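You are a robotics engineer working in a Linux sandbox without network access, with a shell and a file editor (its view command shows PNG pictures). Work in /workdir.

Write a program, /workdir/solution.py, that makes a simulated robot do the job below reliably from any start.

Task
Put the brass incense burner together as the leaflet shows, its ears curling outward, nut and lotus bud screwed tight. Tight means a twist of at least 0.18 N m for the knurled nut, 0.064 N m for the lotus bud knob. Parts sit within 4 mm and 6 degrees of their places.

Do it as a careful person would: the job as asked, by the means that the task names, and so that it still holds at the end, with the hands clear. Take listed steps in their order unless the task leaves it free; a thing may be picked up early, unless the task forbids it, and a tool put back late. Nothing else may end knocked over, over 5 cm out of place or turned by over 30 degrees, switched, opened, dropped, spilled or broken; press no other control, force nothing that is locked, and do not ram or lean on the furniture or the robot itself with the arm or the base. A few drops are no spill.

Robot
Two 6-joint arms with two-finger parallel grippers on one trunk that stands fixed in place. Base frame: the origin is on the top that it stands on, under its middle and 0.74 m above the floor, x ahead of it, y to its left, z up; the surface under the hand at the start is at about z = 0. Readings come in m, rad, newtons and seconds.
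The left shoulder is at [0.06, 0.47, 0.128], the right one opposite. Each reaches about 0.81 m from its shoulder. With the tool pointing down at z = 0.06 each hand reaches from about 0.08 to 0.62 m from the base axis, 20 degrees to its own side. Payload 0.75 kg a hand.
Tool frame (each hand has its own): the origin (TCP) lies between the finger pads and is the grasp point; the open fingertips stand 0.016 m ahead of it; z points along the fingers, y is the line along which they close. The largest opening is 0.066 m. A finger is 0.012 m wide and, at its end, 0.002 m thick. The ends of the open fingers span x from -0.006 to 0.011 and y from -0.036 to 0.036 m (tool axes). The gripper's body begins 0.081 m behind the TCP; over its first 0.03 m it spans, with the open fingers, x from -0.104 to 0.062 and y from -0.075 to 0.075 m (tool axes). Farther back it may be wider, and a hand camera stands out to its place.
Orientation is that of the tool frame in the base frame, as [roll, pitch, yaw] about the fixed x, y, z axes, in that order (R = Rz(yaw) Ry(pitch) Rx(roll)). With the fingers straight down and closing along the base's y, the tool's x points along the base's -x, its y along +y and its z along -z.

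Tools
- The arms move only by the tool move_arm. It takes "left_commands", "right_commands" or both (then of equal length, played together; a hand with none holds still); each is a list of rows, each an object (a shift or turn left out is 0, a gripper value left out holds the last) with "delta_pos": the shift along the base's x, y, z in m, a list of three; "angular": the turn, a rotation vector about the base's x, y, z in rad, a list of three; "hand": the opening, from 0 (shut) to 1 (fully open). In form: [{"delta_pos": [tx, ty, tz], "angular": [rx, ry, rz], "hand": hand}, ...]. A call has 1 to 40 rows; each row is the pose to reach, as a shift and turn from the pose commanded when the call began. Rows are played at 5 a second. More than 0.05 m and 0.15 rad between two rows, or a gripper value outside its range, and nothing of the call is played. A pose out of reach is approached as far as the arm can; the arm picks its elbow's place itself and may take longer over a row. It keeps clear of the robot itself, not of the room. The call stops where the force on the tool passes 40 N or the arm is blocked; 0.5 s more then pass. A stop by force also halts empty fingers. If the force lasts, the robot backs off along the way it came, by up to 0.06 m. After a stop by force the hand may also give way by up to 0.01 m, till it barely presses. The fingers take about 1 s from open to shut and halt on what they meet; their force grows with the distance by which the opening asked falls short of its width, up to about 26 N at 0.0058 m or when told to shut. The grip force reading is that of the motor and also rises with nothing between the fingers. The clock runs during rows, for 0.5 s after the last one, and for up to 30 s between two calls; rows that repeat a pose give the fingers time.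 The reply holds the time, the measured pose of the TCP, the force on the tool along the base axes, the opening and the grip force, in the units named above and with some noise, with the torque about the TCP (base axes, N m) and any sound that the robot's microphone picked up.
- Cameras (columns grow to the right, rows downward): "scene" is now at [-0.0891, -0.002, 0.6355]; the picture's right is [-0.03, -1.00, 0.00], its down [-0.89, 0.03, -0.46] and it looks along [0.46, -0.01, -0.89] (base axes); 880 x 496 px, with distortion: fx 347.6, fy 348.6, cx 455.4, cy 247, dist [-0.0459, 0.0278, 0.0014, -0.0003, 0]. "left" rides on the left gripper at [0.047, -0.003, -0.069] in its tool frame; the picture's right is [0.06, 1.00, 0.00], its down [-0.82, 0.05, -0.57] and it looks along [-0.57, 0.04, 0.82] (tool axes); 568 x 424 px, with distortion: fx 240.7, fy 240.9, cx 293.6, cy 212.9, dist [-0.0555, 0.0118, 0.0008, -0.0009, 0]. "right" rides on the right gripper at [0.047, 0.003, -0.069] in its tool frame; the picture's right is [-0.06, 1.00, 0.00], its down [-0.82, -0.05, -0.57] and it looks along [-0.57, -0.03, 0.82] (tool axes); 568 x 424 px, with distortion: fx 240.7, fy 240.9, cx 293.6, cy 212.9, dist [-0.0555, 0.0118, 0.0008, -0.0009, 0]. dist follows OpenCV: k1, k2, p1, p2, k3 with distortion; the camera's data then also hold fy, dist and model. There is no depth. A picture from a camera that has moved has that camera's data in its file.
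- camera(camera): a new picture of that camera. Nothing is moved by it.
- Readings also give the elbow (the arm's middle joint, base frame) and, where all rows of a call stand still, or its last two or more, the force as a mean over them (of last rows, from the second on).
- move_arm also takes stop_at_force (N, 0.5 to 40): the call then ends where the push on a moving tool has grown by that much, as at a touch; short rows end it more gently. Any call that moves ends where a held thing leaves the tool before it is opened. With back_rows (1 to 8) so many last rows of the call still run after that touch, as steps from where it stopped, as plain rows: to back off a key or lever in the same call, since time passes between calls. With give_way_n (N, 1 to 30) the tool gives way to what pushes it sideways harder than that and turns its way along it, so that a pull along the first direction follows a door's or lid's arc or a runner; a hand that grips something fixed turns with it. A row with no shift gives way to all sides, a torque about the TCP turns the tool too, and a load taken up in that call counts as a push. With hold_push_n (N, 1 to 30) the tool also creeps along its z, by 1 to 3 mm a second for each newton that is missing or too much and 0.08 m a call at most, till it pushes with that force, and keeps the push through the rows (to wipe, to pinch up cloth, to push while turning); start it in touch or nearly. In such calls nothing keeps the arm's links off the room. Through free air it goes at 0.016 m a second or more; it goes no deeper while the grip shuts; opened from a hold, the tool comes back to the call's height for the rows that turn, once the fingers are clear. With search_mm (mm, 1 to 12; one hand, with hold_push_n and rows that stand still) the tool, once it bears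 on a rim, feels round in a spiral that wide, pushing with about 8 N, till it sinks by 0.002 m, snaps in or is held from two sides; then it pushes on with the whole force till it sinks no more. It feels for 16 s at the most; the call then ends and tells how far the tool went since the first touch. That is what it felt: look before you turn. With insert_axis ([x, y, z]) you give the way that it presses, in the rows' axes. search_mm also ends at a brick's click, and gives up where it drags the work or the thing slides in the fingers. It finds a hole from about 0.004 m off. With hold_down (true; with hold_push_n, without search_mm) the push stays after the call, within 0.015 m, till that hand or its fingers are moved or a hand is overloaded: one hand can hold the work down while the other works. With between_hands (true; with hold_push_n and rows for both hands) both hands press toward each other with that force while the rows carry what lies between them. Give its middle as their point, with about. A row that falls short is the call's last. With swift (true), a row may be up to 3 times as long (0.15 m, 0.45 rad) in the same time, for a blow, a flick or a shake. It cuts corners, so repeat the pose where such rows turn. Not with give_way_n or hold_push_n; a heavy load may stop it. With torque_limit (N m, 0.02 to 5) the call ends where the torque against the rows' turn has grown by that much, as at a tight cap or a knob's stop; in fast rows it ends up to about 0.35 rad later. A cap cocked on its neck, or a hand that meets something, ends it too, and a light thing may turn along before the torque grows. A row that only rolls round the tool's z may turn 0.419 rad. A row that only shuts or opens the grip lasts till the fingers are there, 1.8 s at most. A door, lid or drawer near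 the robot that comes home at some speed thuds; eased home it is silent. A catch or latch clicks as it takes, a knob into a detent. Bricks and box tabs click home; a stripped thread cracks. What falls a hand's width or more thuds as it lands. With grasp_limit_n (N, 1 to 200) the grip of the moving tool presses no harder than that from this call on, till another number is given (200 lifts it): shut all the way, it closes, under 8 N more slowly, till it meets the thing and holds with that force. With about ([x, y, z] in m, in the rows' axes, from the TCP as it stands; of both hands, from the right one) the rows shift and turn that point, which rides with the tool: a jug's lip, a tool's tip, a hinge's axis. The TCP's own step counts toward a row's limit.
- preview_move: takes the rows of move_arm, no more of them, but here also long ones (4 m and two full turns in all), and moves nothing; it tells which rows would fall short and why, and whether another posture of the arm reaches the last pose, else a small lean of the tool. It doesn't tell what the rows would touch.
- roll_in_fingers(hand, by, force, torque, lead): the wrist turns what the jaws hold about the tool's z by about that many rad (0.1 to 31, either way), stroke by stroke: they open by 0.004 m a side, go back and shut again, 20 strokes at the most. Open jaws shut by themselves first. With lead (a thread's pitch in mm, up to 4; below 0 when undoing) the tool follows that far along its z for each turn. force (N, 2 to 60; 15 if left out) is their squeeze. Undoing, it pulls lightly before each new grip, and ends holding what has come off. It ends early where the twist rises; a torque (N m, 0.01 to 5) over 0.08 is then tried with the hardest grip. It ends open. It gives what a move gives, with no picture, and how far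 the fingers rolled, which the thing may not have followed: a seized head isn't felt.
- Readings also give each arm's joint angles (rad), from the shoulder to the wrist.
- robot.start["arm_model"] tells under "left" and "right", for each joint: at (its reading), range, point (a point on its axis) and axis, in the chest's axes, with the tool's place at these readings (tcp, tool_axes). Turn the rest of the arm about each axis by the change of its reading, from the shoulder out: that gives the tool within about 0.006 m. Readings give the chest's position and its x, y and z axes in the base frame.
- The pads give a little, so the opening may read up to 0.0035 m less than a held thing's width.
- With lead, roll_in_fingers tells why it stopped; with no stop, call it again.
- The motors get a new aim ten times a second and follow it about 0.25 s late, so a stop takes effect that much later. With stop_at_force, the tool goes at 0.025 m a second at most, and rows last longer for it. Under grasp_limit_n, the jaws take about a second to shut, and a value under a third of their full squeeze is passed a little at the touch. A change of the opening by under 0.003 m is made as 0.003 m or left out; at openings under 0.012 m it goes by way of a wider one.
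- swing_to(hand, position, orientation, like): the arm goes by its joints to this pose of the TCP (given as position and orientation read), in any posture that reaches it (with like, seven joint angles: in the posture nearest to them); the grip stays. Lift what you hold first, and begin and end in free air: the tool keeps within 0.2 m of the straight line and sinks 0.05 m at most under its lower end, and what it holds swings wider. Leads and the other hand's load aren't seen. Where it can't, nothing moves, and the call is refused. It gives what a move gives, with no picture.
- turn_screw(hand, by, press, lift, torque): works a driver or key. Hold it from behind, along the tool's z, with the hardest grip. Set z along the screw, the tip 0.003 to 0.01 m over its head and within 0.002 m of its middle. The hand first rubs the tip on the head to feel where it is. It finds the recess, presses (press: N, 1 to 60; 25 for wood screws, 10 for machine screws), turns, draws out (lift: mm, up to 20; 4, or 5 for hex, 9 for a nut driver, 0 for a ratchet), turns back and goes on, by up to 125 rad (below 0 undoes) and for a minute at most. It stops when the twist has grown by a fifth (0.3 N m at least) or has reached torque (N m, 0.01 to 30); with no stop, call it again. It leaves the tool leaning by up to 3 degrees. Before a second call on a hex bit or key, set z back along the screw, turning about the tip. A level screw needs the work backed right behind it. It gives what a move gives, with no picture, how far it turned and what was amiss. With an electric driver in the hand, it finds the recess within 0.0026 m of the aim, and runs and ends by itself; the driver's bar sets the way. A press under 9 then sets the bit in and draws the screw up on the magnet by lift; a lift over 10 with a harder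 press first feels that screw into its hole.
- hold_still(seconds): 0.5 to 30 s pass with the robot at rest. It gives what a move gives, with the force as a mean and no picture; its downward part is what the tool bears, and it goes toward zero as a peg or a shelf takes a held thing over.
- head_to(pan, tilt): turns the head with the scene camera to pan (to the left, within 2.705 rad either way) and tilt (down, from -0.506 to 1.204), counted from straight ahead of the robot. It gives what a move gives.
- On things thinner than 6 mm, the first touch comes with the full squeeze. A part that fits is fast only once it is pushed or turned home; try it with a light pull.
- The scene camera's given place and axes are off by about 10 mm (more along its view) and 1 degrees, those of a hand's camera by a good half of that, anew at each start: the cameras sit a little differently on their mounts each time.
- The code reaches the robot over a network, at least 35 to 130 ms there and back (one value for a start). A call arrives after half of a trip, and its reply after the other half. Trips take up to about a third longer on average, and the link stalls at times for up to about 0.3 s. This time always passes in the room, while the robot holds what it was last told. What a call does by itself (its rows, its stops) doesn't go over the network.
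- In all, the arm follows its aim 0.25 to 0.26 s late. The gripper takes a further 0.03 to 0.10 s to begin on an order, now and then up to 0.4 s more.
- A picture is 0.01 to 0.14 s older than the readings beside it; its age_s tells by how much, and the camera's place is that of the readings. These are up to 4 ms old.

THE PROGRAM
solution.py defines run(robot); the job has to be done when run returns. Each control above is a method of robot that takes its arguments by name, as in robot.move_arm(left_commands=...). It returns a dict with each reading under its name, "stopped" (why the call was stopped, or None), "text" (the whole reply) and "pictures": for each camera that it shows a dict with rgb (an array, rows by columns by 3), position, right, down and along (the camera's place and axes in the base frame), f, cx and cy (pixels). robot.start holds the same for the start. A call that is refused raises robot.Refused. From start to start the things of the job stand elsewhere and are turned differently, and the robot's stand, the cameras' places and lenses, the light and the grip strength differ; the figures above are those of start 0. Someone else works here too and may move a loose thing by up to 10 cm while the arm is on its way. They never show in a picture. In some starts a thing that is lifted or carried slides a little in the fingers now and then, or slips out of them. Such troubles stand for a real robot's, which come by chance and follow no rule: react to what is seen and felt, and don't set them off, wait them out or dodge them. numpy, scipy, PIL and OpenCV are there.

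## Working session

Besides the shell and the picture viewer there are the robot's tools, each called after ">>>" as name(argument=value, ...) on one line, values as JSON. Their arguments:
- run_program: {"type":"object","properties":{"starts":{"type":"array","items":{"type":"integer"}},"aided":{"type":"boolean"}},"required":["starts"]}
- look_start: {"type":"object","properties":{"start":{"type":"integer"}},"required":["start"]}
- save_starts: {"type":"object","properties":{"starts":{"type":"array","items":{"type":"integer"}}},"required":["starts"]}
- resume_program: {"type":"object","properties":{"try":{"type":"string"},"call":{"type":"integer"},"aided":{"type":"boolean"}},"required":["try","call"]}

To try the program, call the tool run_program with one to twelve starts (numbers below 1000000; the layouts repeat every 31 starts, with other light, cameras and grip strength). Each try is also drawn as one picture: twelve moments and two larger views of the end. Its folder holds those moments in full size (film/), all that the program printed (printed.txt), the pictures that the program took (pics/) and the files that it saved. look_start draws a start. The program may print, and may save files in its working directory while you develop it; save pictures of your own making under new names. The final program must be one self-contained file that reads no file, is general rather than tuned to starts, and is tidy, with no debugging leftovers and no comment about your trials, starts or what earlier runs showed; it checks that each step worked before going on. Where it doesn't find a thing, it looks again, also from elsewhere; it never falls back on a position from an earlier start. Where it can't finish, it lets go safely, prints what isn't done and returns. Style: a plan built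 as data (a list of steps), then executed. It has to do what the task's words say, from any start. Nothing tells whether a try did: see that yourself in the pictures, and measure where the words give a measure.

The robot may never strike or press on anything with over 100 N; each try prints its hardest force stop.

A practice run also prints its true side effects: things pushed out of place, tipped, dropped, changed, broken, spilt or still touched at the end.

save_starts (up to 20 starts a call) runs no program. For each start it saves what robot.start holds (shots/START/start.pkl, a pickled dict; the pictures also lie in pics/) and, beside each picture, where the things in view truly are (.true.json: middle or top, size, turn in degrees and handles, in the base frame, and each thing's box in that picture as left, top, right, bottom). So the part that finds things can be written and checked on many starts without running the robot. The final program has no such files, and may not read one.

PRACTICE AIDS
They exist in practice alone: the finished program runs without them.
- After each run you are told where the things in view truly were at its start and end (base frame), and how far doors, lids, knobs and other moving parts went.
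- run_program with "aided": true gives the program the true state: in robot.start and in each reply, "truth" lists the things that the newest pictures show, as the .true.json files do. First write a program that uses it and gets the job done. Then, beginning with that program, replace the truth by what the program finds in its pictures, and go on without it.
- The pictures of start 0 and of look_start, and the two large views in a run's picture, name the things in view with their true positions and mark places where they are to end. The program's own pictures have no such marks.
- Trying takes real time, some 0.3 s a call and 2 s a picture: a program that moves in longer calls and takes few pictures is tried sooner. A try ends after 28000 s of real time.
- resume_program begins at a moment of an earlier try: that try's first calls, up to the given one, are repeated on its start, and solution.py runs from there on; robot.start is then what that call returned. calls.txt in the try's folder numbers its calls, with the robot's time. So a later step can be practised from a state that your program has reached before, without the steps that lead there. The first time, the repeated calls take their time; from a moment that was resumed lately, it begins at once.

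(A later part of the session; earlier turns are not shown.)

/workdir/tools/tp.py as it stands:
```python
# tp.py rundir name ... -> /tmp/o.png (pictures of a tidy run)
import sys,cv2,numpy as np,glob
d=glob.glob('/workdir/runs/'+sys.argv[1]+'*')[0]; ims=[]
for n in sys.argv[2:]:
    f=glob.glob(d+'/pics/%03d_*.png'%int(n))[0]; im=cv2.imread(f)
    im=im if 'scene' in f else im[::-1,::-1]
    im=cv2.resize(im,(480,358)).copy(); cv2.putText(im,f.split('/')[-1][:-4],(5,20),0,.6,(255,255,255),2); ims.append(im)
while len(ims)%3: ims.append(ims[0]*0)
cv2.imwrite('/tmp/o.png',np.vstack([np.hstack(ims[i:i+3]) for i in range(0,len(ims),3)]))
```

View /tmp/o1.png

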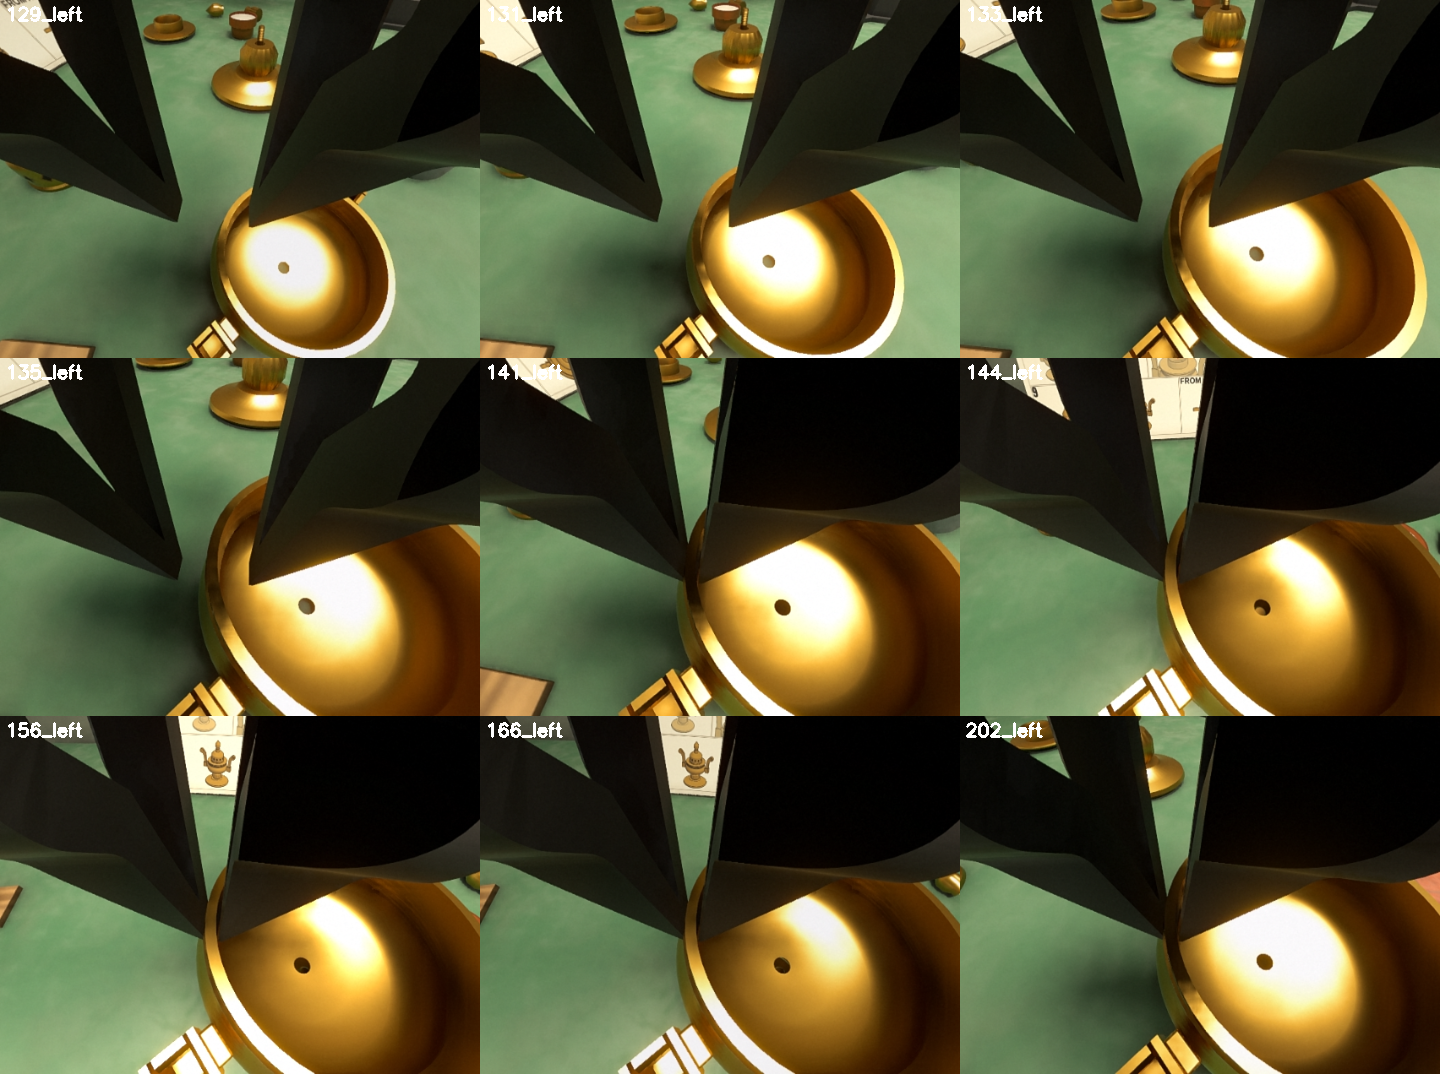

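```bash
cd /workdir; python tools/tp.py 032_start148 493 495 497 499 504 506 509 512 533 538 543 562; cp /tmp/o.png /tmp/o1.png; python tools/tp.py 032_start147 42 112 114 120 123 125 127 131 146 149 158 219; cp /tmp/o.png /tmp/o2.png; cat src/g_arm.py
```

```text
# ---------------------------------------------------------------- the arms

UPPER_ARM, FOREARM, HAND, ELBOW_OFFSET = 0.30588, 0.2999, 0.1997, 0.196
JOINT_LOW = np.array([-3.0, -1.7, 0.42, -2.7, 0.25, -2.95])
JOINT_HIGH = np.array([3.0, 1.2, 2.92, 2.7, 2.1, 2.95])
JOINT_SAG = np.array([0, 23, 6, 0, 2, 0]) * 1e-3
JOINT_PLAY = np.array([4, 21, 10, 4, 6, 4]) * 1e-3
JOINT_DOUBT = np.r_[[25] * 6, 15, 15, 20, [4] * 6] * 1e-3
FULL_OPENING = 0.066


def between(a, b, shares):
    """Poses on the straight way from a to b."""
    vector = turn_vector(b[:3, :3] @ a[:3, :3].T)
    return np.array([pose(a[:3, 3] + share * (b - a)[:3, 3], turn(share * vector) @ a[:3, :3]) for share in shares])


def gap(a, b):
    """The distance and the angle between two poses."""
    return np.linalg.norm((a - b)[:3, 3]), np.linalg.norm(turn_vector(a[:3, :3] @ b[:3, :3].T))


def within_limits(postures):
    return bool(((postures > JOINT_LOW - 0.12) & (postures < JOINT_HIGH + 0.08)).all())


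class Arm:
    """One arm: its kinematics, and moves that allow for the friction and sag of its soft joints."""

    def __init__(self, robot, side, belief):
        self.robot, self.side, self.belief = robot, side, belief
        self.shoulder = place(ARM_BASES[side], [0, 0, 0.128])
        self.errors, self.slot = np.zeros(15), belief.enrol(self, np.diag(JOINT_DOUBT ** 2))
        self.sag, self.play, self.way = JOINT_SAG.copy(), JOINT_PLAY.copy(), np.zeros(6)
        self.friction_doubt = np.array([np.diag([0.012, 0.3 * play]) ** 2 for play in JOINT_PLAY])
        self.reading = self.load = None
        self.read(robot.start)
        self.command, self.learnt_at = self.forward(self.reading - self.sag), self.reading
        self.mount = inverse(self.read_tool) @ camera_pose(robot.start["pictures"][side])
        self.camera = Body(belief)
        self.camera.put(self, self.mount, spread(5, 0.5))

    def links(self, q):
        """The frames at the six joints; the last is the tool's."""
        frame, out = pose(self.shoulder), []
        upper = UPPER_ARM * about(1, ELBOW_OFFSET)[:, 2]
        for k, (axis, length) in enumerate([(2, 0 * UP), (1, 0 * UP), (1, upper), (2, FOREARM * UP), (1, 0 * UP), (2, HAND * UP)]):
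            frame = frame @ pose(length, about(axis, q[..., k]))
            out.append(frame)
        return out

    def forward(self, q):
        return self.links(q)[-1]

    def backward(self, frames):
        """Joint angles for tool poses, with the elbow up and the wrist bent down."""
        wrist = place(frames, [0, 0, -HAND]) - self.shoulder
        cosine = ((wrist ** 2).sum(-1) - UPPER_ARM ** 2 - FOREARM ** 2) / (2 * UPPER_ARM * FOREARM)
        bend = np.arccos(np.clip(cosine, -1, 1))
        waist = np.arctan2(wrist[..., 1], wrist[..., 0])
        lean = (np.arctan2(np.hypot(wrist[..., 0], wrist[..., 1]), wrist[..., 2])
                - np.arctan2(FOREARM * np.sin(bend), UPPER_ARM + FOREARM * np.cos(bend)))
        rest = np.swapaxes(about(2, waist) @ about(1, lean + bend), -1, -2) @ frames[..., :3, :3]
        return np.stack([waist, lean - ELBOW_OFFSET, bend + ELBOW_OFFSET, np.arctan2(rest[..., 1, 2], rest[..., 0, 2]),
                         np.arccos(np.clip(rest[..., 2, 2], -1, 1)), np.arctan2(rest[..., 2, 1], -rest[..., 2, 0])], -1)

    def error_terms(self, q):
        """How the true joint angles depart from the read ones: by fixed offsets, by flexing, and by a local rest."""
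        links = self.links(q)
        flex = np.zeros((6, 3))
        for k, joint in enumerate((1, 2, 4)):
            flex[joint, k] = np.cross(place(links[5], [0, 0, -0.1]) - links[joint][:3, 3], -UP) @ links[joint][:3, 1]
        return np.c_[np.eye(6), flex / [0.5, 0.3, 0.1], np.eye(6)]

    def slope(self, point):
        """How all errors shift a point that rides with the tool, and turn it."""
        axes = [(frame[:3, axis], frame[:3, 3]) for frame, axis in zip(self.links(self.posture), (2, 1, 1, 2, 1, 2))]
        by_joint = np.array([np.r_[np.cross(axis, point - at), axis] for axis, at in axes]).T
        return self.belief.columns(self.slot, by_joint @ self.error_terms(self.reading))

    def correct(self, change):
        self.errors = self.errors + change

    def unsettle(self, keep, first=9):
        """Forgets a share of the local errors, as after a move or a change of load; or, from the first on, of all."""
        self.errors[first:] *= keep
        doubt = np.diag(JOINT_DOUBT[first:] ** 2) * (1 - keep ** 2)
        self.belief.loosen(slice(self.slot.start + first, self.slot.stop), doubt, keep)

    @property
    def posture(self):
        return self.reading + self.error_terms(self.reading) @ self.errors

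    @property
    def frame(self):
        return self.forward(self.posture)

    def note(self, read_tool):
        before, self.read_tool, self.reading = self.reading, read_tool, self.backward(read_tool)
        if before is not None:
            self.unsettle(np.exp(-np.linalg.norm(self.reading - before) / 1.5))

    def read(self, reply):
        self.note(pose(reply[self.side + "_position"], Rotation.from_euler("xyz", reply[self.side + "_orientation"]).as_matrix()))
        self.width, self.reply = reply[self.side + "_gripper_width"], reply

    def view(self, stuff="parts"):
        picture = self.robot.camera(camera=self.side)["pictures"][self.side]
        self.note(camera_pose(picture) @ inverse(self.mount))
        return View(picture, self.camera.frame, stuff, None if stuff == "robot" else fingers(self.width).at(self.frame))

    def restate(self):
        """Gives the command anew as a whole pose. Rows only shift it, so this is how it gets known exactly."""
        command = self.forward(self.reading - self.sag)
        with suppress(self.robot.Refused):
            self.read(self.robot.swing_to(hand=self.side, position=command[:3, 3].tolist(),
                                          orientation=Rotation.from_matrix(command[:3, :3]).as_euler("xyz").tolist(),
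                                          like=list(self.reply[self.side + "_joint angles"])))
            self.command = command

    def send(self, frames, opening=None, **options):
        """Plays commanded poses as rows. Tells whether all of them ran."""
        hand = {} if opening is None else {"hand": float(np.clip(opening / FULL_OPENING, 0, 1))}
        for first in range(0, len(frames), 40):
            rows, vector = [], np.zeros(3)
            for frame in frames[first:first + 40]:
                short = turn_vector(frame[:3, :3] @ self.command[:3, :3].T)
                vector = min(short, short - 2 * np.pi * unit(short), key=lambda other: np.linalg.norm(other - vector))
                rows.append({"delta_pos": (frame - self.command)[:3, 3].tolist(), "angular": vector.tolist(), **hand})
            self.read(self.robot.move_arm(**{self.side + "_commands": rows}, **options))
            self.command = frames[first + len(rows) - 1]
            if self.reply["stopped"] or "out of reach" in self.reply["text"]:
                stopped, self.command = self.reply, self.read_tool
                self.restate()
                self.reply = stopped
                return False
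        return True

    def follow(self, postures, opening=None, free=True):
        """Goes through true postures, each joint commanded as far past its goal as its friction holds it back."""
        last, commands, moved = self.reading, [self.backward(self.command)], np.zeros(6, bool)
        for posture in postures:
            goal = posture - self.error_terms(posture) @ self.errors
            moving = abs(goal - last) > 0.001
            self.way = np.where(moving, np.sign(goal - last), self.way)
            last, moved = np.where(moving, goal, last), moved | moving
            commands.append(np.where(moving, goal - self.sag + self.way * self.play, commands[-1]))
        frames = []
        for a, b in zip(commands, commands[1:]):
            distance, angle = gap(self.forward(a), self.forward(b))
            frames += list(self.forward(np.linspace(a, b, int(max(distance / 0.04, angle / 0.125)) + 2)[1:]))
        if not self.send(frames + frames[-1:], opening):
            raise Trouble(f"the {self.side} arm was stopped: {self.reply['stopped'] or 'out of reach'}")
        if free:
            self.learn_friction(self.reading - last, moved * self.way)

    def learn_friction(self, miss, way):
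        """A small Kalman filter per joint for its sag and for the half width of its friction."""
        travel, self.learnt_at = np.linalg.norm(self.reading - self.learnt_at), self.reading
        self.friction_doubt[:, 0, 0] += (0.3 * JOINT_PLAY + 0.002) ** 2 * (min(travel, 1) + 0.03)
        self.friction_doubt[:, 1, 1] += (0.1 * JOINT_PLAY) ** 2 * (min(travel, 1) + 0.03)
        slope = np.c_[abs(way), -way]
        shared = np.einsum("jab,jb->ja", self.friction_doubt, slope)
        gain = shared / ((shared * slope).sum(1) + 0.002 ** 2)[:, None]
        self.friction_doubt -= gain[:, :, None] * shared[:, None]
        self.sag, self.play = self.sag + gain[:, 0] * miss, np.maximum(self.play + gain[:, 1] * miss, 0)

    def line(self, goal, step=0.02, opening=None, free=True):
        """Moves the tool straight to a pose, by rows of this length."""
        distance, angle = gap(self.frame, goal)
        count = int(max(distance / step, angle / 0.1)) + 1
        postures = self.backward(between(self.frame, goal, np.arange(1, count + 1) / count))
        if not within_limits(postures):
            raise Trouble(f"the {self.side} arm does not reach there")
        self.follow(postures, opening, free)

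    def settle(self, goal, within=MM, step=0.02):
        """Moves to a pose in free air, and corrects until the tool is over it."""
        for _ in range(4):
            self.line(goal, step)
            if np.linalg.norm((self.frame - goal)[:3, 3] * [1, 1, 0.4]) < within:
                return

    def open_to(self, opening, **options):
        self.send([self.command] * 2, opening, **options)

    def ease(self, opening=None):
        """Takes back whatever push the command still holds, so that the arm stays put when it lets go."""
        self.send([self.forward(self.reading - self.sag)] * 2, opening)

    def twist(self, to, step=0.4, **options):
        """Rolls the wrist to an angle. Tells whether it got there."""
        by = to - self.backward(self.command)[5]
        return self.send(self.command @ pose(rotation=about(2, np.linspace(0, by, int(abs(by) / step) + 2)[1:])), **options)
```

View /tmp/o1.png

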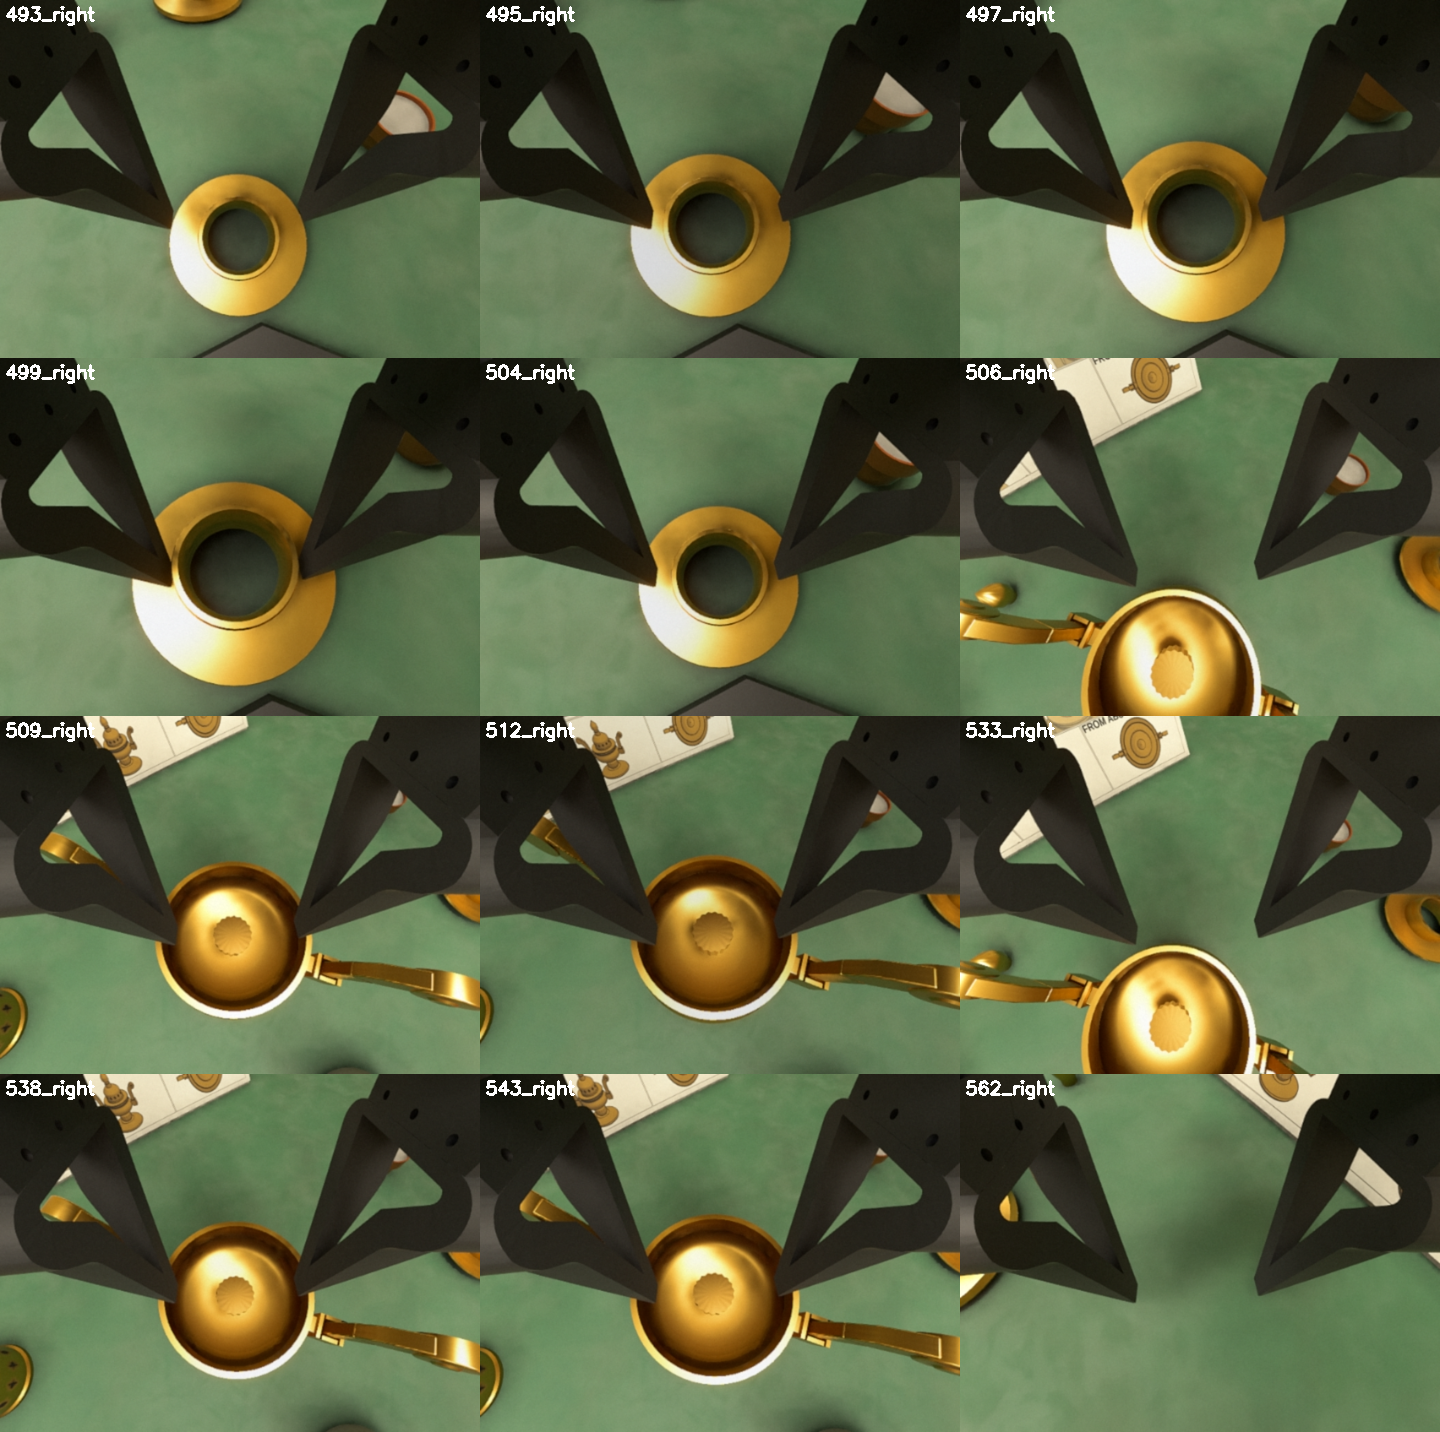

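View /tmp/o2.png

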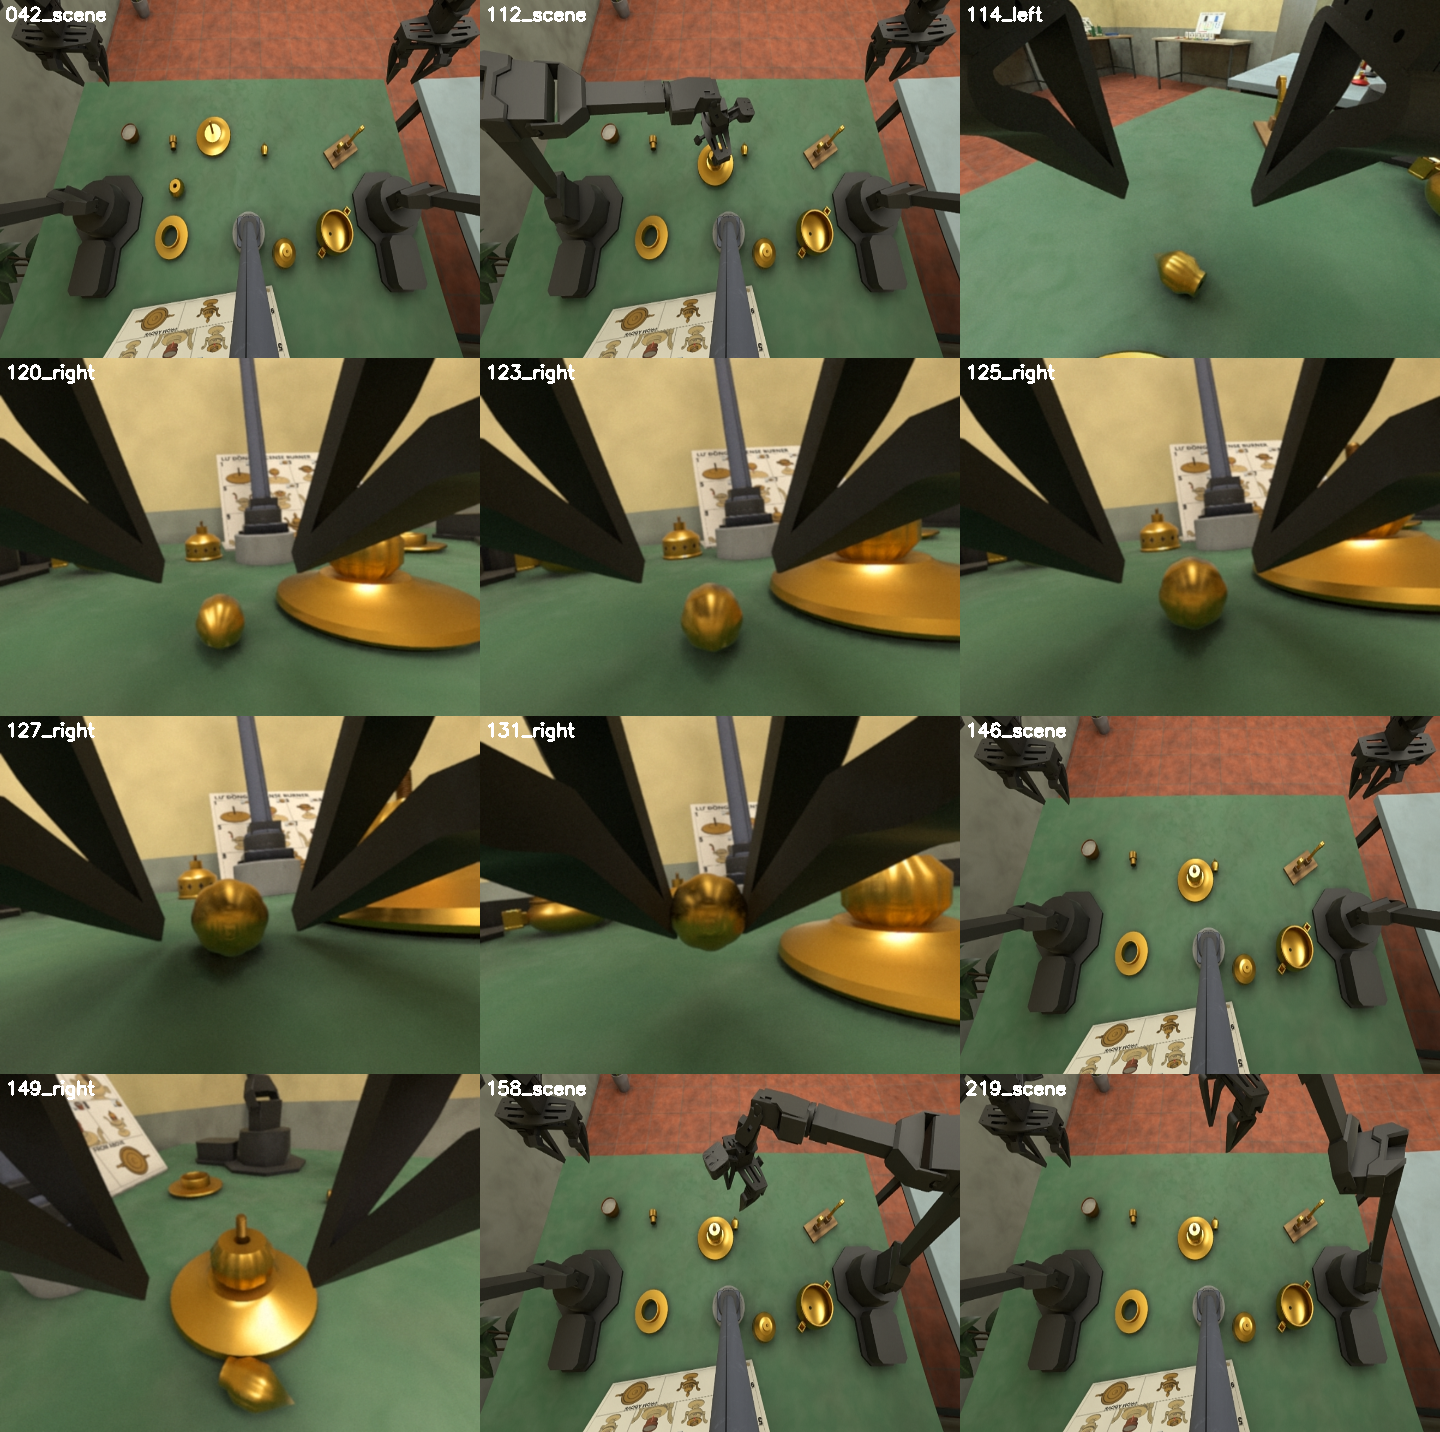

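```bash
cd /workdir; cat src/h_grips.py src/i_plan.py
```

```text
# ---------------------------------------------------------------- how each part lies and is held

def tool_at(position, yaw, pitch=0.0):
    """The tool pointing down, or by pitch toward yaw; it closes across that direction."""
    return pose(position, about(2, yaw) @ about(1, np.pi - pitch))


@dataclass
class Grip:
    frame: np.ndarray
    width: float
    opening: float
    cost: float


def grips(point, width, pitches, yaws=(0,), depth=8, aside=2, room=26, cost=0.0, best=0):
    """Grips that put a point of the part (mm) between the pads, this far ahead of the TCP and beside it."""
    return [Grip(tool_at(np.array(point) * MM, np.radians(yaw), np.radians(pitch)) @ pose([-aside * MM, 0, -depth * MM]),
                 width * MM, min((width + room) * MM, FULL_OPENING), cost + min(abs(pitch - best) / 45, 1) ** 2)
            for yaw in yaws for pitch in pitches]


def rim_grips():
    return [replace(grip, frame=pose(rotation=about(2, np.radians(angle))) @ grip.frame)
            for angle in (45, 68, 90, 112, 135) for grip in grips((48.1, 0, 51), 3.8, (-25, 0, 25), (90, -90), room=24)]


@dataclass(eq=False)
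class Kind:
    """A sort of part. Rests are the ways it can be laid on the table, fallen those that it may only fall in,
    and makeshift those to let it go in when nothing else will do. Haze is the share by which a fit may misjudge
    its distance, swell the share by which it looks larger than its shape."""
    shape: Shape
    symmetry: int
    grips: tuple
    rests: tuple = (np.eye(4),)
    fallen: tuple = ()
    makeshift: tuple = ()
    haze: float = 0.008
    swell: float = 0.0
    rest_cost: float = 0.0

    def __post_init__(self):
        self.round = self.symmetry > 2
        self.spins = pose(rotation=about(2, np.arange(self.symmetry) * 2 * np.pi / self.symmetry))

    def yaws(self, rest, count):
        """The turns about the upright that make a difference to this way of lying."""
        return np.arange(1 if self.round and abs(rest[2, 2]) > 0.99 else count) * 2 * np.pi / count


def small_part_grips(height, width, length):
    """From above on the axis for screwing, at a slant for standing it up, and by its ends where there is no room."""
    by_ends = pose(length / 2 * MM * UP, about(0, np.pi / 2))
    return (grips((0, 0, height), width, [0], depth=5, aside=0)
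            + grips((0, 0, height), width, (-135, -112, -90, -68, -46, -40, 45, 51, 57, 68, 90, 112, 135), depth=9)
            + [replace(grip, frame=by_ends @ grip.frame) for grip in grips((0, 0, 0), length, [0], room=20, cost=3)])


def ear_grips():
    """By its faces, also when it stands on its back; or by its edges, which is all that it offers when it lies flat."""
    by_faces = [grip for yaw, cost in ((0, 0), (180, 1.5)) for grip in grips((2, 0, 38), 7.6, (-45, *LEANS), [yaw], depth=6, cost=cost)]
    by_faces += grips((3, 0, 38), 7.6, (-104, -80, -55), depth=11, aside=4, cost=4)
    blade, curl = pose([1.3 * MM, 0, 33 * MM], about(1, np.radians(7.5))), pose([24 * MM, 0, 74.4 * MM], about(1, np.radians(95)))
    return by_faces + [replace(grip, frame=at @ grip.frame) for at, width, cost in ((blade, 13.1, 5), (curl, 21.6, 8))
                       for pitch, depth in ((45, 15), (90, 13))
                       for grip in grips((0, 0, 0), width, (-pitch, pitch), (90, -90), depth, aside=4, room=20, cost=cost)]


def body_grips(height, width, depth=8):
    """From above for carrying, and at a slant for standing it up again."""
    return grips((0, 0, height), width, LEANS, depth=depth) + grips((0, 0, height), width, (-60, -45, 60), depth=depth, cost=3)


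LEANS = (-30, -15, 0, 15, 30, 45)
ON_SHOULDER = lying((32.7, 33.8), (3, 71))
KINDS = {
    "foot": Kind(FOOT, 16, grips((0, 0, 40), 8, LEANS, room=30)),
    "bowl": Kind(BOWL, 2, rim_grips(), swell=0.005),
    "stand": Kind(STAND, 2, []),
    "neck": Kind(NECK, 16, grips((0, 0, 21), 57, LEANS)),
    "lid": Kind(LID, 16, body_grips(57, 22) + grips((0, 0, 57), 22, (-92, -78, 78, 92), depth=10, cost=3), swell=0.022,
                fallen=[lying((36, 3), (32.7, 33.8)), ON_SHOULDER], makeshift=[grounded(LID, about(1, 0.4)), ON_SHOULDER]),
    "cup": Kind(CUP, 16, body_grips(32, 55), fallen=[lying((22.9, 3.7), (27.5, 22))], swell=0.02),
    "stem": Kind(STEM, 16, body_grips(18, 50.4, 5), fallen=[lying((25.2, 14), (25.2, 22))], swell=0.023),
    "nut": Kind(NUT, 16, small_part_grips(28.5, 26.6, 39), [lying((13.3, 0), (13.3, 39)), np.eye(4)], [upside_down(39)], haze=0.02),
    "bud": Kind(BUD, 16, small_part_grips(18.5, 27, 41), [lying((13.3, 0), (13.3, 42)), np.eye(4)], haze=0.06, swell=0.01),
    "ear": Kind(EAR, 1, ear_grips(), [flat(1), flat(-1), *[grounded(EAR, about(1, tilt)) for tilt in np.radians([68, -104])]],
                haze=0.015, rest_cost=12),
}


class Thing(Body):
    """A part, or the ears' stand: its parent is what it sits on, or the arm that holds it.
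    Its hollows are the seats that it may have dropped into, each a support and a pose on that."""

    def __init__(self, belief, name):
        super().__init__(belief)
        self.name, self.kind = name, KINDS[name.split()[-1]]
        self.shape, self.grip, self.failed = self.kind.shape, None, []
        self.inspected, self.seated, self.hollows = True, False, []

    @property
    def middle(self):
        return place(self.frame, self.shape.middle)

    @property
    def solid(self):
        return self.shape.at(self.frame)

    @property
    def root(self):
        return self.parent.root if isinstance(self.parent, Thing) else self

    @property
    def on_burner(self):
        return self.parent is not None and self.root.name == "foot" and not self.grip

    @property
    def freedom(self):
        """How it may have moved unseen."""
        if self.grip:
            return spread([2.5, 1, 3], [3, 5, 3])
        if self.parent:
            return spread(1.5, [1.5, 1.5, 3])
        return spread([5, 5, 0.5], [0.3, 0.3, 6])

    def lay(self, frame, shift, rotation):
        self.put(None, frame, spread([shift, shift, 0.3], [0.2, 0.2, rotation]))

# ---------------------------------------------------------------- keeping clear, and choosing grips and ways

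FINGER_POINTS = np.array([(x, side * y, z) for z, x0, x1, thick in ((15, -3, 9, 3), (-5, -10, 14, 8), (-30, -18, 20, 18), (-58, -27, 28, 28))
                          for x in (x0, x1) for y in (0, thick) for side in (1, -1)]) * MM
FINGER_SIDES = np.tile([[0, 0.5, 0], [0, -0.5, 0]], (len(FINGER_POINTS) // 2, 1))
HAND_POINTS = np.array([(x, y, -81) for x in (-35, 40) for y in (-75, -38, 0, 38, 75)]
                       + [(x, y, -111) for x in (-35, 40) for y in (-75, 75)] + [(0, -75, -81), (0, 75, -81)]
                       + [(x, y, z) for y in (-25, 25) for x, z in ((-70, -85), (-104, -85), (-115, -125), (58, -60), (62, -81),
                                                                   (62, -110), (40, -160), (-60, -160), (30, -210), (-30, -210))]) * MM
ROBOT_COLUMNS = np.array([(0, 0, 0.05, 0.06), *[(x, 0, 0.04, 0.8) for x in (0, -0.05, -0.1)],
                          *[(x, y, radius, top) for y in (-0.47, 0.47)
                            for x, radius, top in ((0.06, 0.112, 0.008), (0.06, 0.09, 0.1), (0.06, 0.065, 0.18), (-0.08, 0.08, 0.05))]])
SPOTS = np.array([(x, y, 0) for x in np.arange(0.0, 0.5, 0.025) for y in np.arange(-0.45, 0.451, 0.025)])
BACK_OFF = 0.04
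HOP_COST = 3.0
ELBOW_ROOM = 0.19
JOINT_STEP = np.array([0.06, 0.06, 0.07, 0.1, 0.1, 0.11])


def columns_of(shape):
    """Upright cylinders (x, y, radius, top) that cover a shape."""
    found = []
    for hull in shape.hulls:
        centre = (hull.min(0) + hull.max(0))[:2] / 2
        found.append((*centre, max(np.linalg.norm(hull[:, :2] - centre, axis=1).max(), 0.012), hull[:, 2].max()))
    kept = []
    for x, y, radius, top in sorted(found, key=lambda column: -column[2] - column[3]):
        if not any(np.hypot(x - a, y - b) + radius < r + 5 * MM and top < t + 3 * MM for a, b, r, t in kept):
            kept.append((x, y, radius, top))
    return np.array(kept)


def clearance(points, columns):
    """For each set of points, its least distance from the columns."""
    least = np.full(points.shape[:-2], np.inf)
    for x, y, radius, top in columns:
        distance = np.maximum(np.hypot(points[..., 0] - x, points[..., 1] - y) - radius, points[..., 2] - top)
        least = np.minimum(least, distance.min(-1))
    return least


def room_at(spots, columns):
    return clearance(spots[:, None] - UP, columns)


def arm_clearance(arm, postures, opening, columns, touchable=()):
    """How far hand and forearm keep from table and columns; the fingers may go among the touchable ones."""
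    links = arm.links(postures)
    hand = place(links[5], HAND_POINTS)
    tips = place(links[5], FINGER_POINTS + FINGER_SIDES * np.asarray(opening)[..., None, None])
    forearm = place(links[3], np.outer([0, -0.07, -0.14, -0.21, -0.28], UP))
    return np.min([clearance(hand, [*columns, *touchable]), hand[..., 2].min(-1) + 3 * MM, clearance(tips, columns) + 4 * MM,
                   3 * tips[..., 2].min(-1) + 8 * MM, clearance(forearm, [*columns, *touchable]) - 0.03], 0)


def arm_columns(arm):
    """Columns that cover a hand and its forearm where they are."""
    links = arm.links(arm.posture)
    hand = place(links[5], np.array([(0, 0, -10), (0, 0, -95), (-75, 0, -100), (45, 0, -85), (0, 0, -170)]) * MM)
    points = np.r_[hand, place(links[3], np.outer([0, -0.1, -0.2], UP))]
    radii = [0.04, 0.08, 0.045, 0.03, 0.06, 0.04, 0.04, 0.04]
    return [(x, y, radius, z + radius) for (x, y, z), radius in zip(points, radii)]


def tight_cost(room):
    return np.where(room < 3 * MM, np.inf, (np.maximum(0.03 - room, 0) / 0.012) ** 2 + 20 * ramp(room, 7 * MM, 4 * MM))


def stretch_cost(q):
    """A nearly straight arm reads its own friction as a great force, and stops for it."""
    return (np.maximum(0.95 - q[..., 2], 0) / 0.12) ** 2


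def posture_cost(q):
    margin = np.minimum(q - JOINT_LOW, JOINT_HIGH - q)
    cost = (np.maximum(1 - margin / [0.2, 0.2, 0.6, 0.5, 0.3, 0.4], 0) ** 2).sum(-1) + 0.03 * q[..., 5] ** 2 + 0.15 * q[..., 3] ** 2
    return np.where(margin.min(-1) < -0.02, np.inf, cost + stretch_cost(q) + 20 * ramp(margin.min(-1), 0.06, 0.02))


def backed_off(tools, distance=BACK_OFF):
    """Where the hand waits before it takes a thing, and after it has let go."""
    return shifted(tools, unit(UP - tools[..., :3, 2]) * distance)


def cheapest(index, costs, size):
    """The least cost for each value of the index."""
    out = np.full(size, np.inf)
    np.minimum.at(out, index, costs)
    return out


@dataclass
class Options:
    """Ways to hold a thing: in which of the poses asked, by which arm and grip, spun to which frame, at what cost."""
    state: np.ndarray
    hold: np.ndarray
    spin: np.ndarray
    frame: np.ndarray
    cost: np.ndarray


@dataclass
class Move:
    """One carry: who holds the thing how, its frame before and after, and whether that is its goal."""
    arm: Arm
    grip: Grip
    start: np.ndarray
    end: np.ndarray
    final: bool
    cost: float


class Planner:
    """Chooses arm and grip and, where one grip cannot do it all, the places to set a thing down on the way."""

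    def __init__(self, arms, thing, columns, burner, spots=SPOTS):
        self.arms, self.thing, self.columns, self.burner, self.spots = arms, thing, list(columns), list(burner), spots
        self.present_grip = thing.grip and replace(thing.grip, frame=inverse(thing.local))
        self.grips = thing.kind.grips + ([self.present_grip] if thing.grip else [])
        self.holds = [(arm, grip) for arm in arms for grip in self.grips]

    def options(self, frames, lift=0.04, on_burner=False, upright=False):
        held = np.array([grip.frame for grip in self.grips])
        opening, extra = np.array([(grip.opening, grip.cost) for grip in self.grips]).T
        spun = frames[:, None] @ self.thing.kind.spins
        upward = np.einsum("sni,gij->sngj", spun[..., 2, :3], held[:, :3, :3])
        state, spin, grip = np.nonzero((upward[..., 2] < (-0.99 if upright else -0.5)) & (abs(upward[..., 1]) < 0.25))
        tools, found = spun[state, spin] @ held[grip], []
        obstacles = (self.columns, self.burner) if on_burner else (self.columns + self.burner, [])
        for k, arm in enumerate(self.arms):
            postures = arm.backward(np.array([tools, backed_off(tools), shifted(tools, lift * UP)]))
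            cost = posture_cost(postures).max(0) + extra[grip]
            ok = np.isfinite(cost)
            cost[ok] += tight_cost(arm_clearance(arm, postures[0, ok], opening[grip[ok]], *obstacles))
            ok = np.isfinite(cost)
            found.append((state[ok], k * len(held) + grip[ok], spin[ok], spun[state[ok], spin[ok]], cost[ok]))
        return Options(*map(np.concatenate, zip(*found)))

    def starts(self):
        """The ways to take the thing from where it is; those near a grip that failed cost more."""
        thing = self.thing
        if thing.grip:
            hold = (self.arms.index(thing.parent) + 1) * len(self.grips) - 1
            return Options(*np.array([[0], [hold], [0]]), thing.frame[None], np.zeros(1))
        starts = self.options(thing.frame[None], on_burner=thing.on_burner)
        for k, (hold, frame) in enumerate(zip(starts.hold, starts.frame)):
            arm, grip = self.holds[hold]
            starts.cost[k] += 3 * sum(arm is other and gap(frame @ grip.frame, tool)[1] < 0.3 for other, tool in thing.failed)
        return starts

    def direct_costs(self, goals, lift):
        """For each goal on the burner, the cost of carrying the thing there in one grip."""
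        starts, ends = self.starts(), self.options(goals, lift, on_burner=True)
        return cheapest(ends.state, ends.cost + cheapest(starts.hold, starts.cost, len(self.holds))[ends.hold], len(goals))

    def slide(self, goal):
        """The best way to draw the thing straight over the table to a goal, or as far toward it as one grip goes.
        It has to be pushed by the flat of a pad, or it would slip out sideways."""
        start, spins, shares = self.thing.frame, self.thing.kind.spins, np.linspace(0, 1, 9)
        frames, shift = between(start, goal, shares), (goal - start)[:3, 3]
        ways = self.options(frames, lift=0)
        costs = np.full((len(shares), len(self.holds), len(spins)), np.inf)
        costs[ways.state, ways.hold, ways.spin] = ways.cost + 30 * (ways.frame[:, :3, 0] @ unit(shift)) ** 2
        left = np.where(shares < 1, HOP_COST + 40 * (1 - shares) * np.linalg.norm(shift), 0)
        costs = np.maximum.accumulate(costs)[3:] + left[3:, None, None]
        stop, hold, spin = np.unravel_index(costs.argmin(), costs.shape)
        return Move(*self.holds[hold], start @ spins[spin], frames[3 + stop] @ spins[spin], True, costs.min())

    def rests(self, *more_ways):
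        """Poses on free spots of the table, and what each costs."""
        kind, spots = self.thing.kind, self.spots
        ways = [(pose(rotation=about(2, yaw)) @ rest, kind.rest_cost + 12 * (k >= len(kind.rests)))
                for k, rest in enumerate((*kind.rests, *kind.makeshift, *more_ways)) for yaw in kind.yaws(rest, 8)]
        lies, extra = map(np.array, zip(*ways))
        room = room_at(spots, self.columns + self.burner) - np.linalg.norm(place(lies, kind.shape.corners)[..., :2], axis=2).max()
        cost = tight_cost(room - 6 * MM) + abs(spots[:, 1]) + 10 * np.maximum(0.08 - room, 0)
        if self.burner:
            cost += 60 * np.maximum(ELBOW_ROOM - np.linalg.norm(spots[:, :2] - self.burner[0][:2], axis=1), 0)
        best = np.argsort(cost + 4 * abs(spots[:, 1]))[:min(np.isfinite(cost).sum(), 1500 // len(lies))]
        return (pose(spots[best])[:, None] @ lies).reshape(-1, 4, 4), (cost[best, None] + extra).ravel()

    def choose(self, goals, costs, **manner):
        """The first move on the cheapest way to one of the goals."""
        starts, ends = self.starts(), self.options(goals, **manner)
        hold, frame, cost = ends.hold, ends.frame, ends.cost + costs[ends.state]
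        onward = cheapest(hold, cost, len(self.holds))
        if not (starts.cost + onward[starts.hold] < 1.5 * HOP_COST).any():
            frames, spot_costs = self.rests()
            rests = self.options(frames)
            retaken = rests.cost + np.array([np.inf if grip is self.present_grip else 0 for _, grip in self.holds])[rests.hold]
            for _ in range(3):
                further = cheapest(rests.state, retaken + onward[rests.hold], len(frames)) + spot_costs + HOP_COST
                via = rests.cost + further[rests.state]
                onward = np.minimum(onward, cheapest(rests.hold, via, len(self.holds)))
            hold, frame, cost = np.r_[hold, rests.hold], np.r_[frame, rests.frame], np.r_[cost, via]
        total = starts.cost + onward[starts.hold]
        if not np.isfinite(total).any():
            raise Trouble(f"no way to bring the {self.thing.name} to its place")
        first = total.argmin()
        last = np.where(hold == starts.hold[first], cost, np.inf).argmin()
        return Move(*self.holds[starts.hold[first]], starts.frame[first], frame[last], last < len(ends.hold), total[first])


def route(arm, goal, opening, columns):
    """True postures that take the arm, and what it holds, to a pose past all columns."""
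    def raised(frame, height):
        return np.clip(arm.backward(shifted(frame, max(height - frame[2, 3], 0) * UP)), JOINT_LOW + 0.05, JOINT_HIGH - 0.05)

    start, best = arm.frame, (np.inf, None)
    load = place(arm.load.local, arm.load.shape.corners[::3]) if arm.load else np.zeros((1, 3))
    for height in (0, 0.1, 0.13, 0.16, 0.19, 0.22, 0.26, 0.3, 0.34):
        first, last = raised(start, height), raised(goal, height)
        middle = (first + last) / 2
        drawn_in = arm.backward(tool_at(arm.shoulder * [1, 1, 0] + [0.28 * np.cos(middle[0]), 0.28 * np.sin(middle[0]), height],
                                        middle[0] - middle[5]))
        for corners in ([first, last], [first, middle + [0, -0.25, 0.3, 0, -0.05, 0], last], [first, drawn_in, last]):
            corners = [arm.posture, *corners, arm.backward(goal)]
            postures = np.concatenate([np.linspace(a, b, int((abs(b - a) / JOINT_STEP).max()) + 2)[1:]
                                       for a, b in zip(corners, corners[1:]) if abs(b - a).max() > 0.005] or [corners[-1:]])
            carried = place(arm.forward(postures), load)
            room = np.min([arm_clearance(arm, postures, opening, columns), clearance(carried, columns), carried[..., 2].min(-1)], 0)
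            cost = 3 * height + (0.05 + (np.maximum(0.03 - room, 0) / 0.012) ** 3 + 0.2 * stretch_cost(postures)).sum()
            if cost < best[0] and within_limits(postures):
                best = cost, postures
    if best[1] is None:
        raise Trouble(f"the {arm.side} arm finds no way there")
    return best[1]
```

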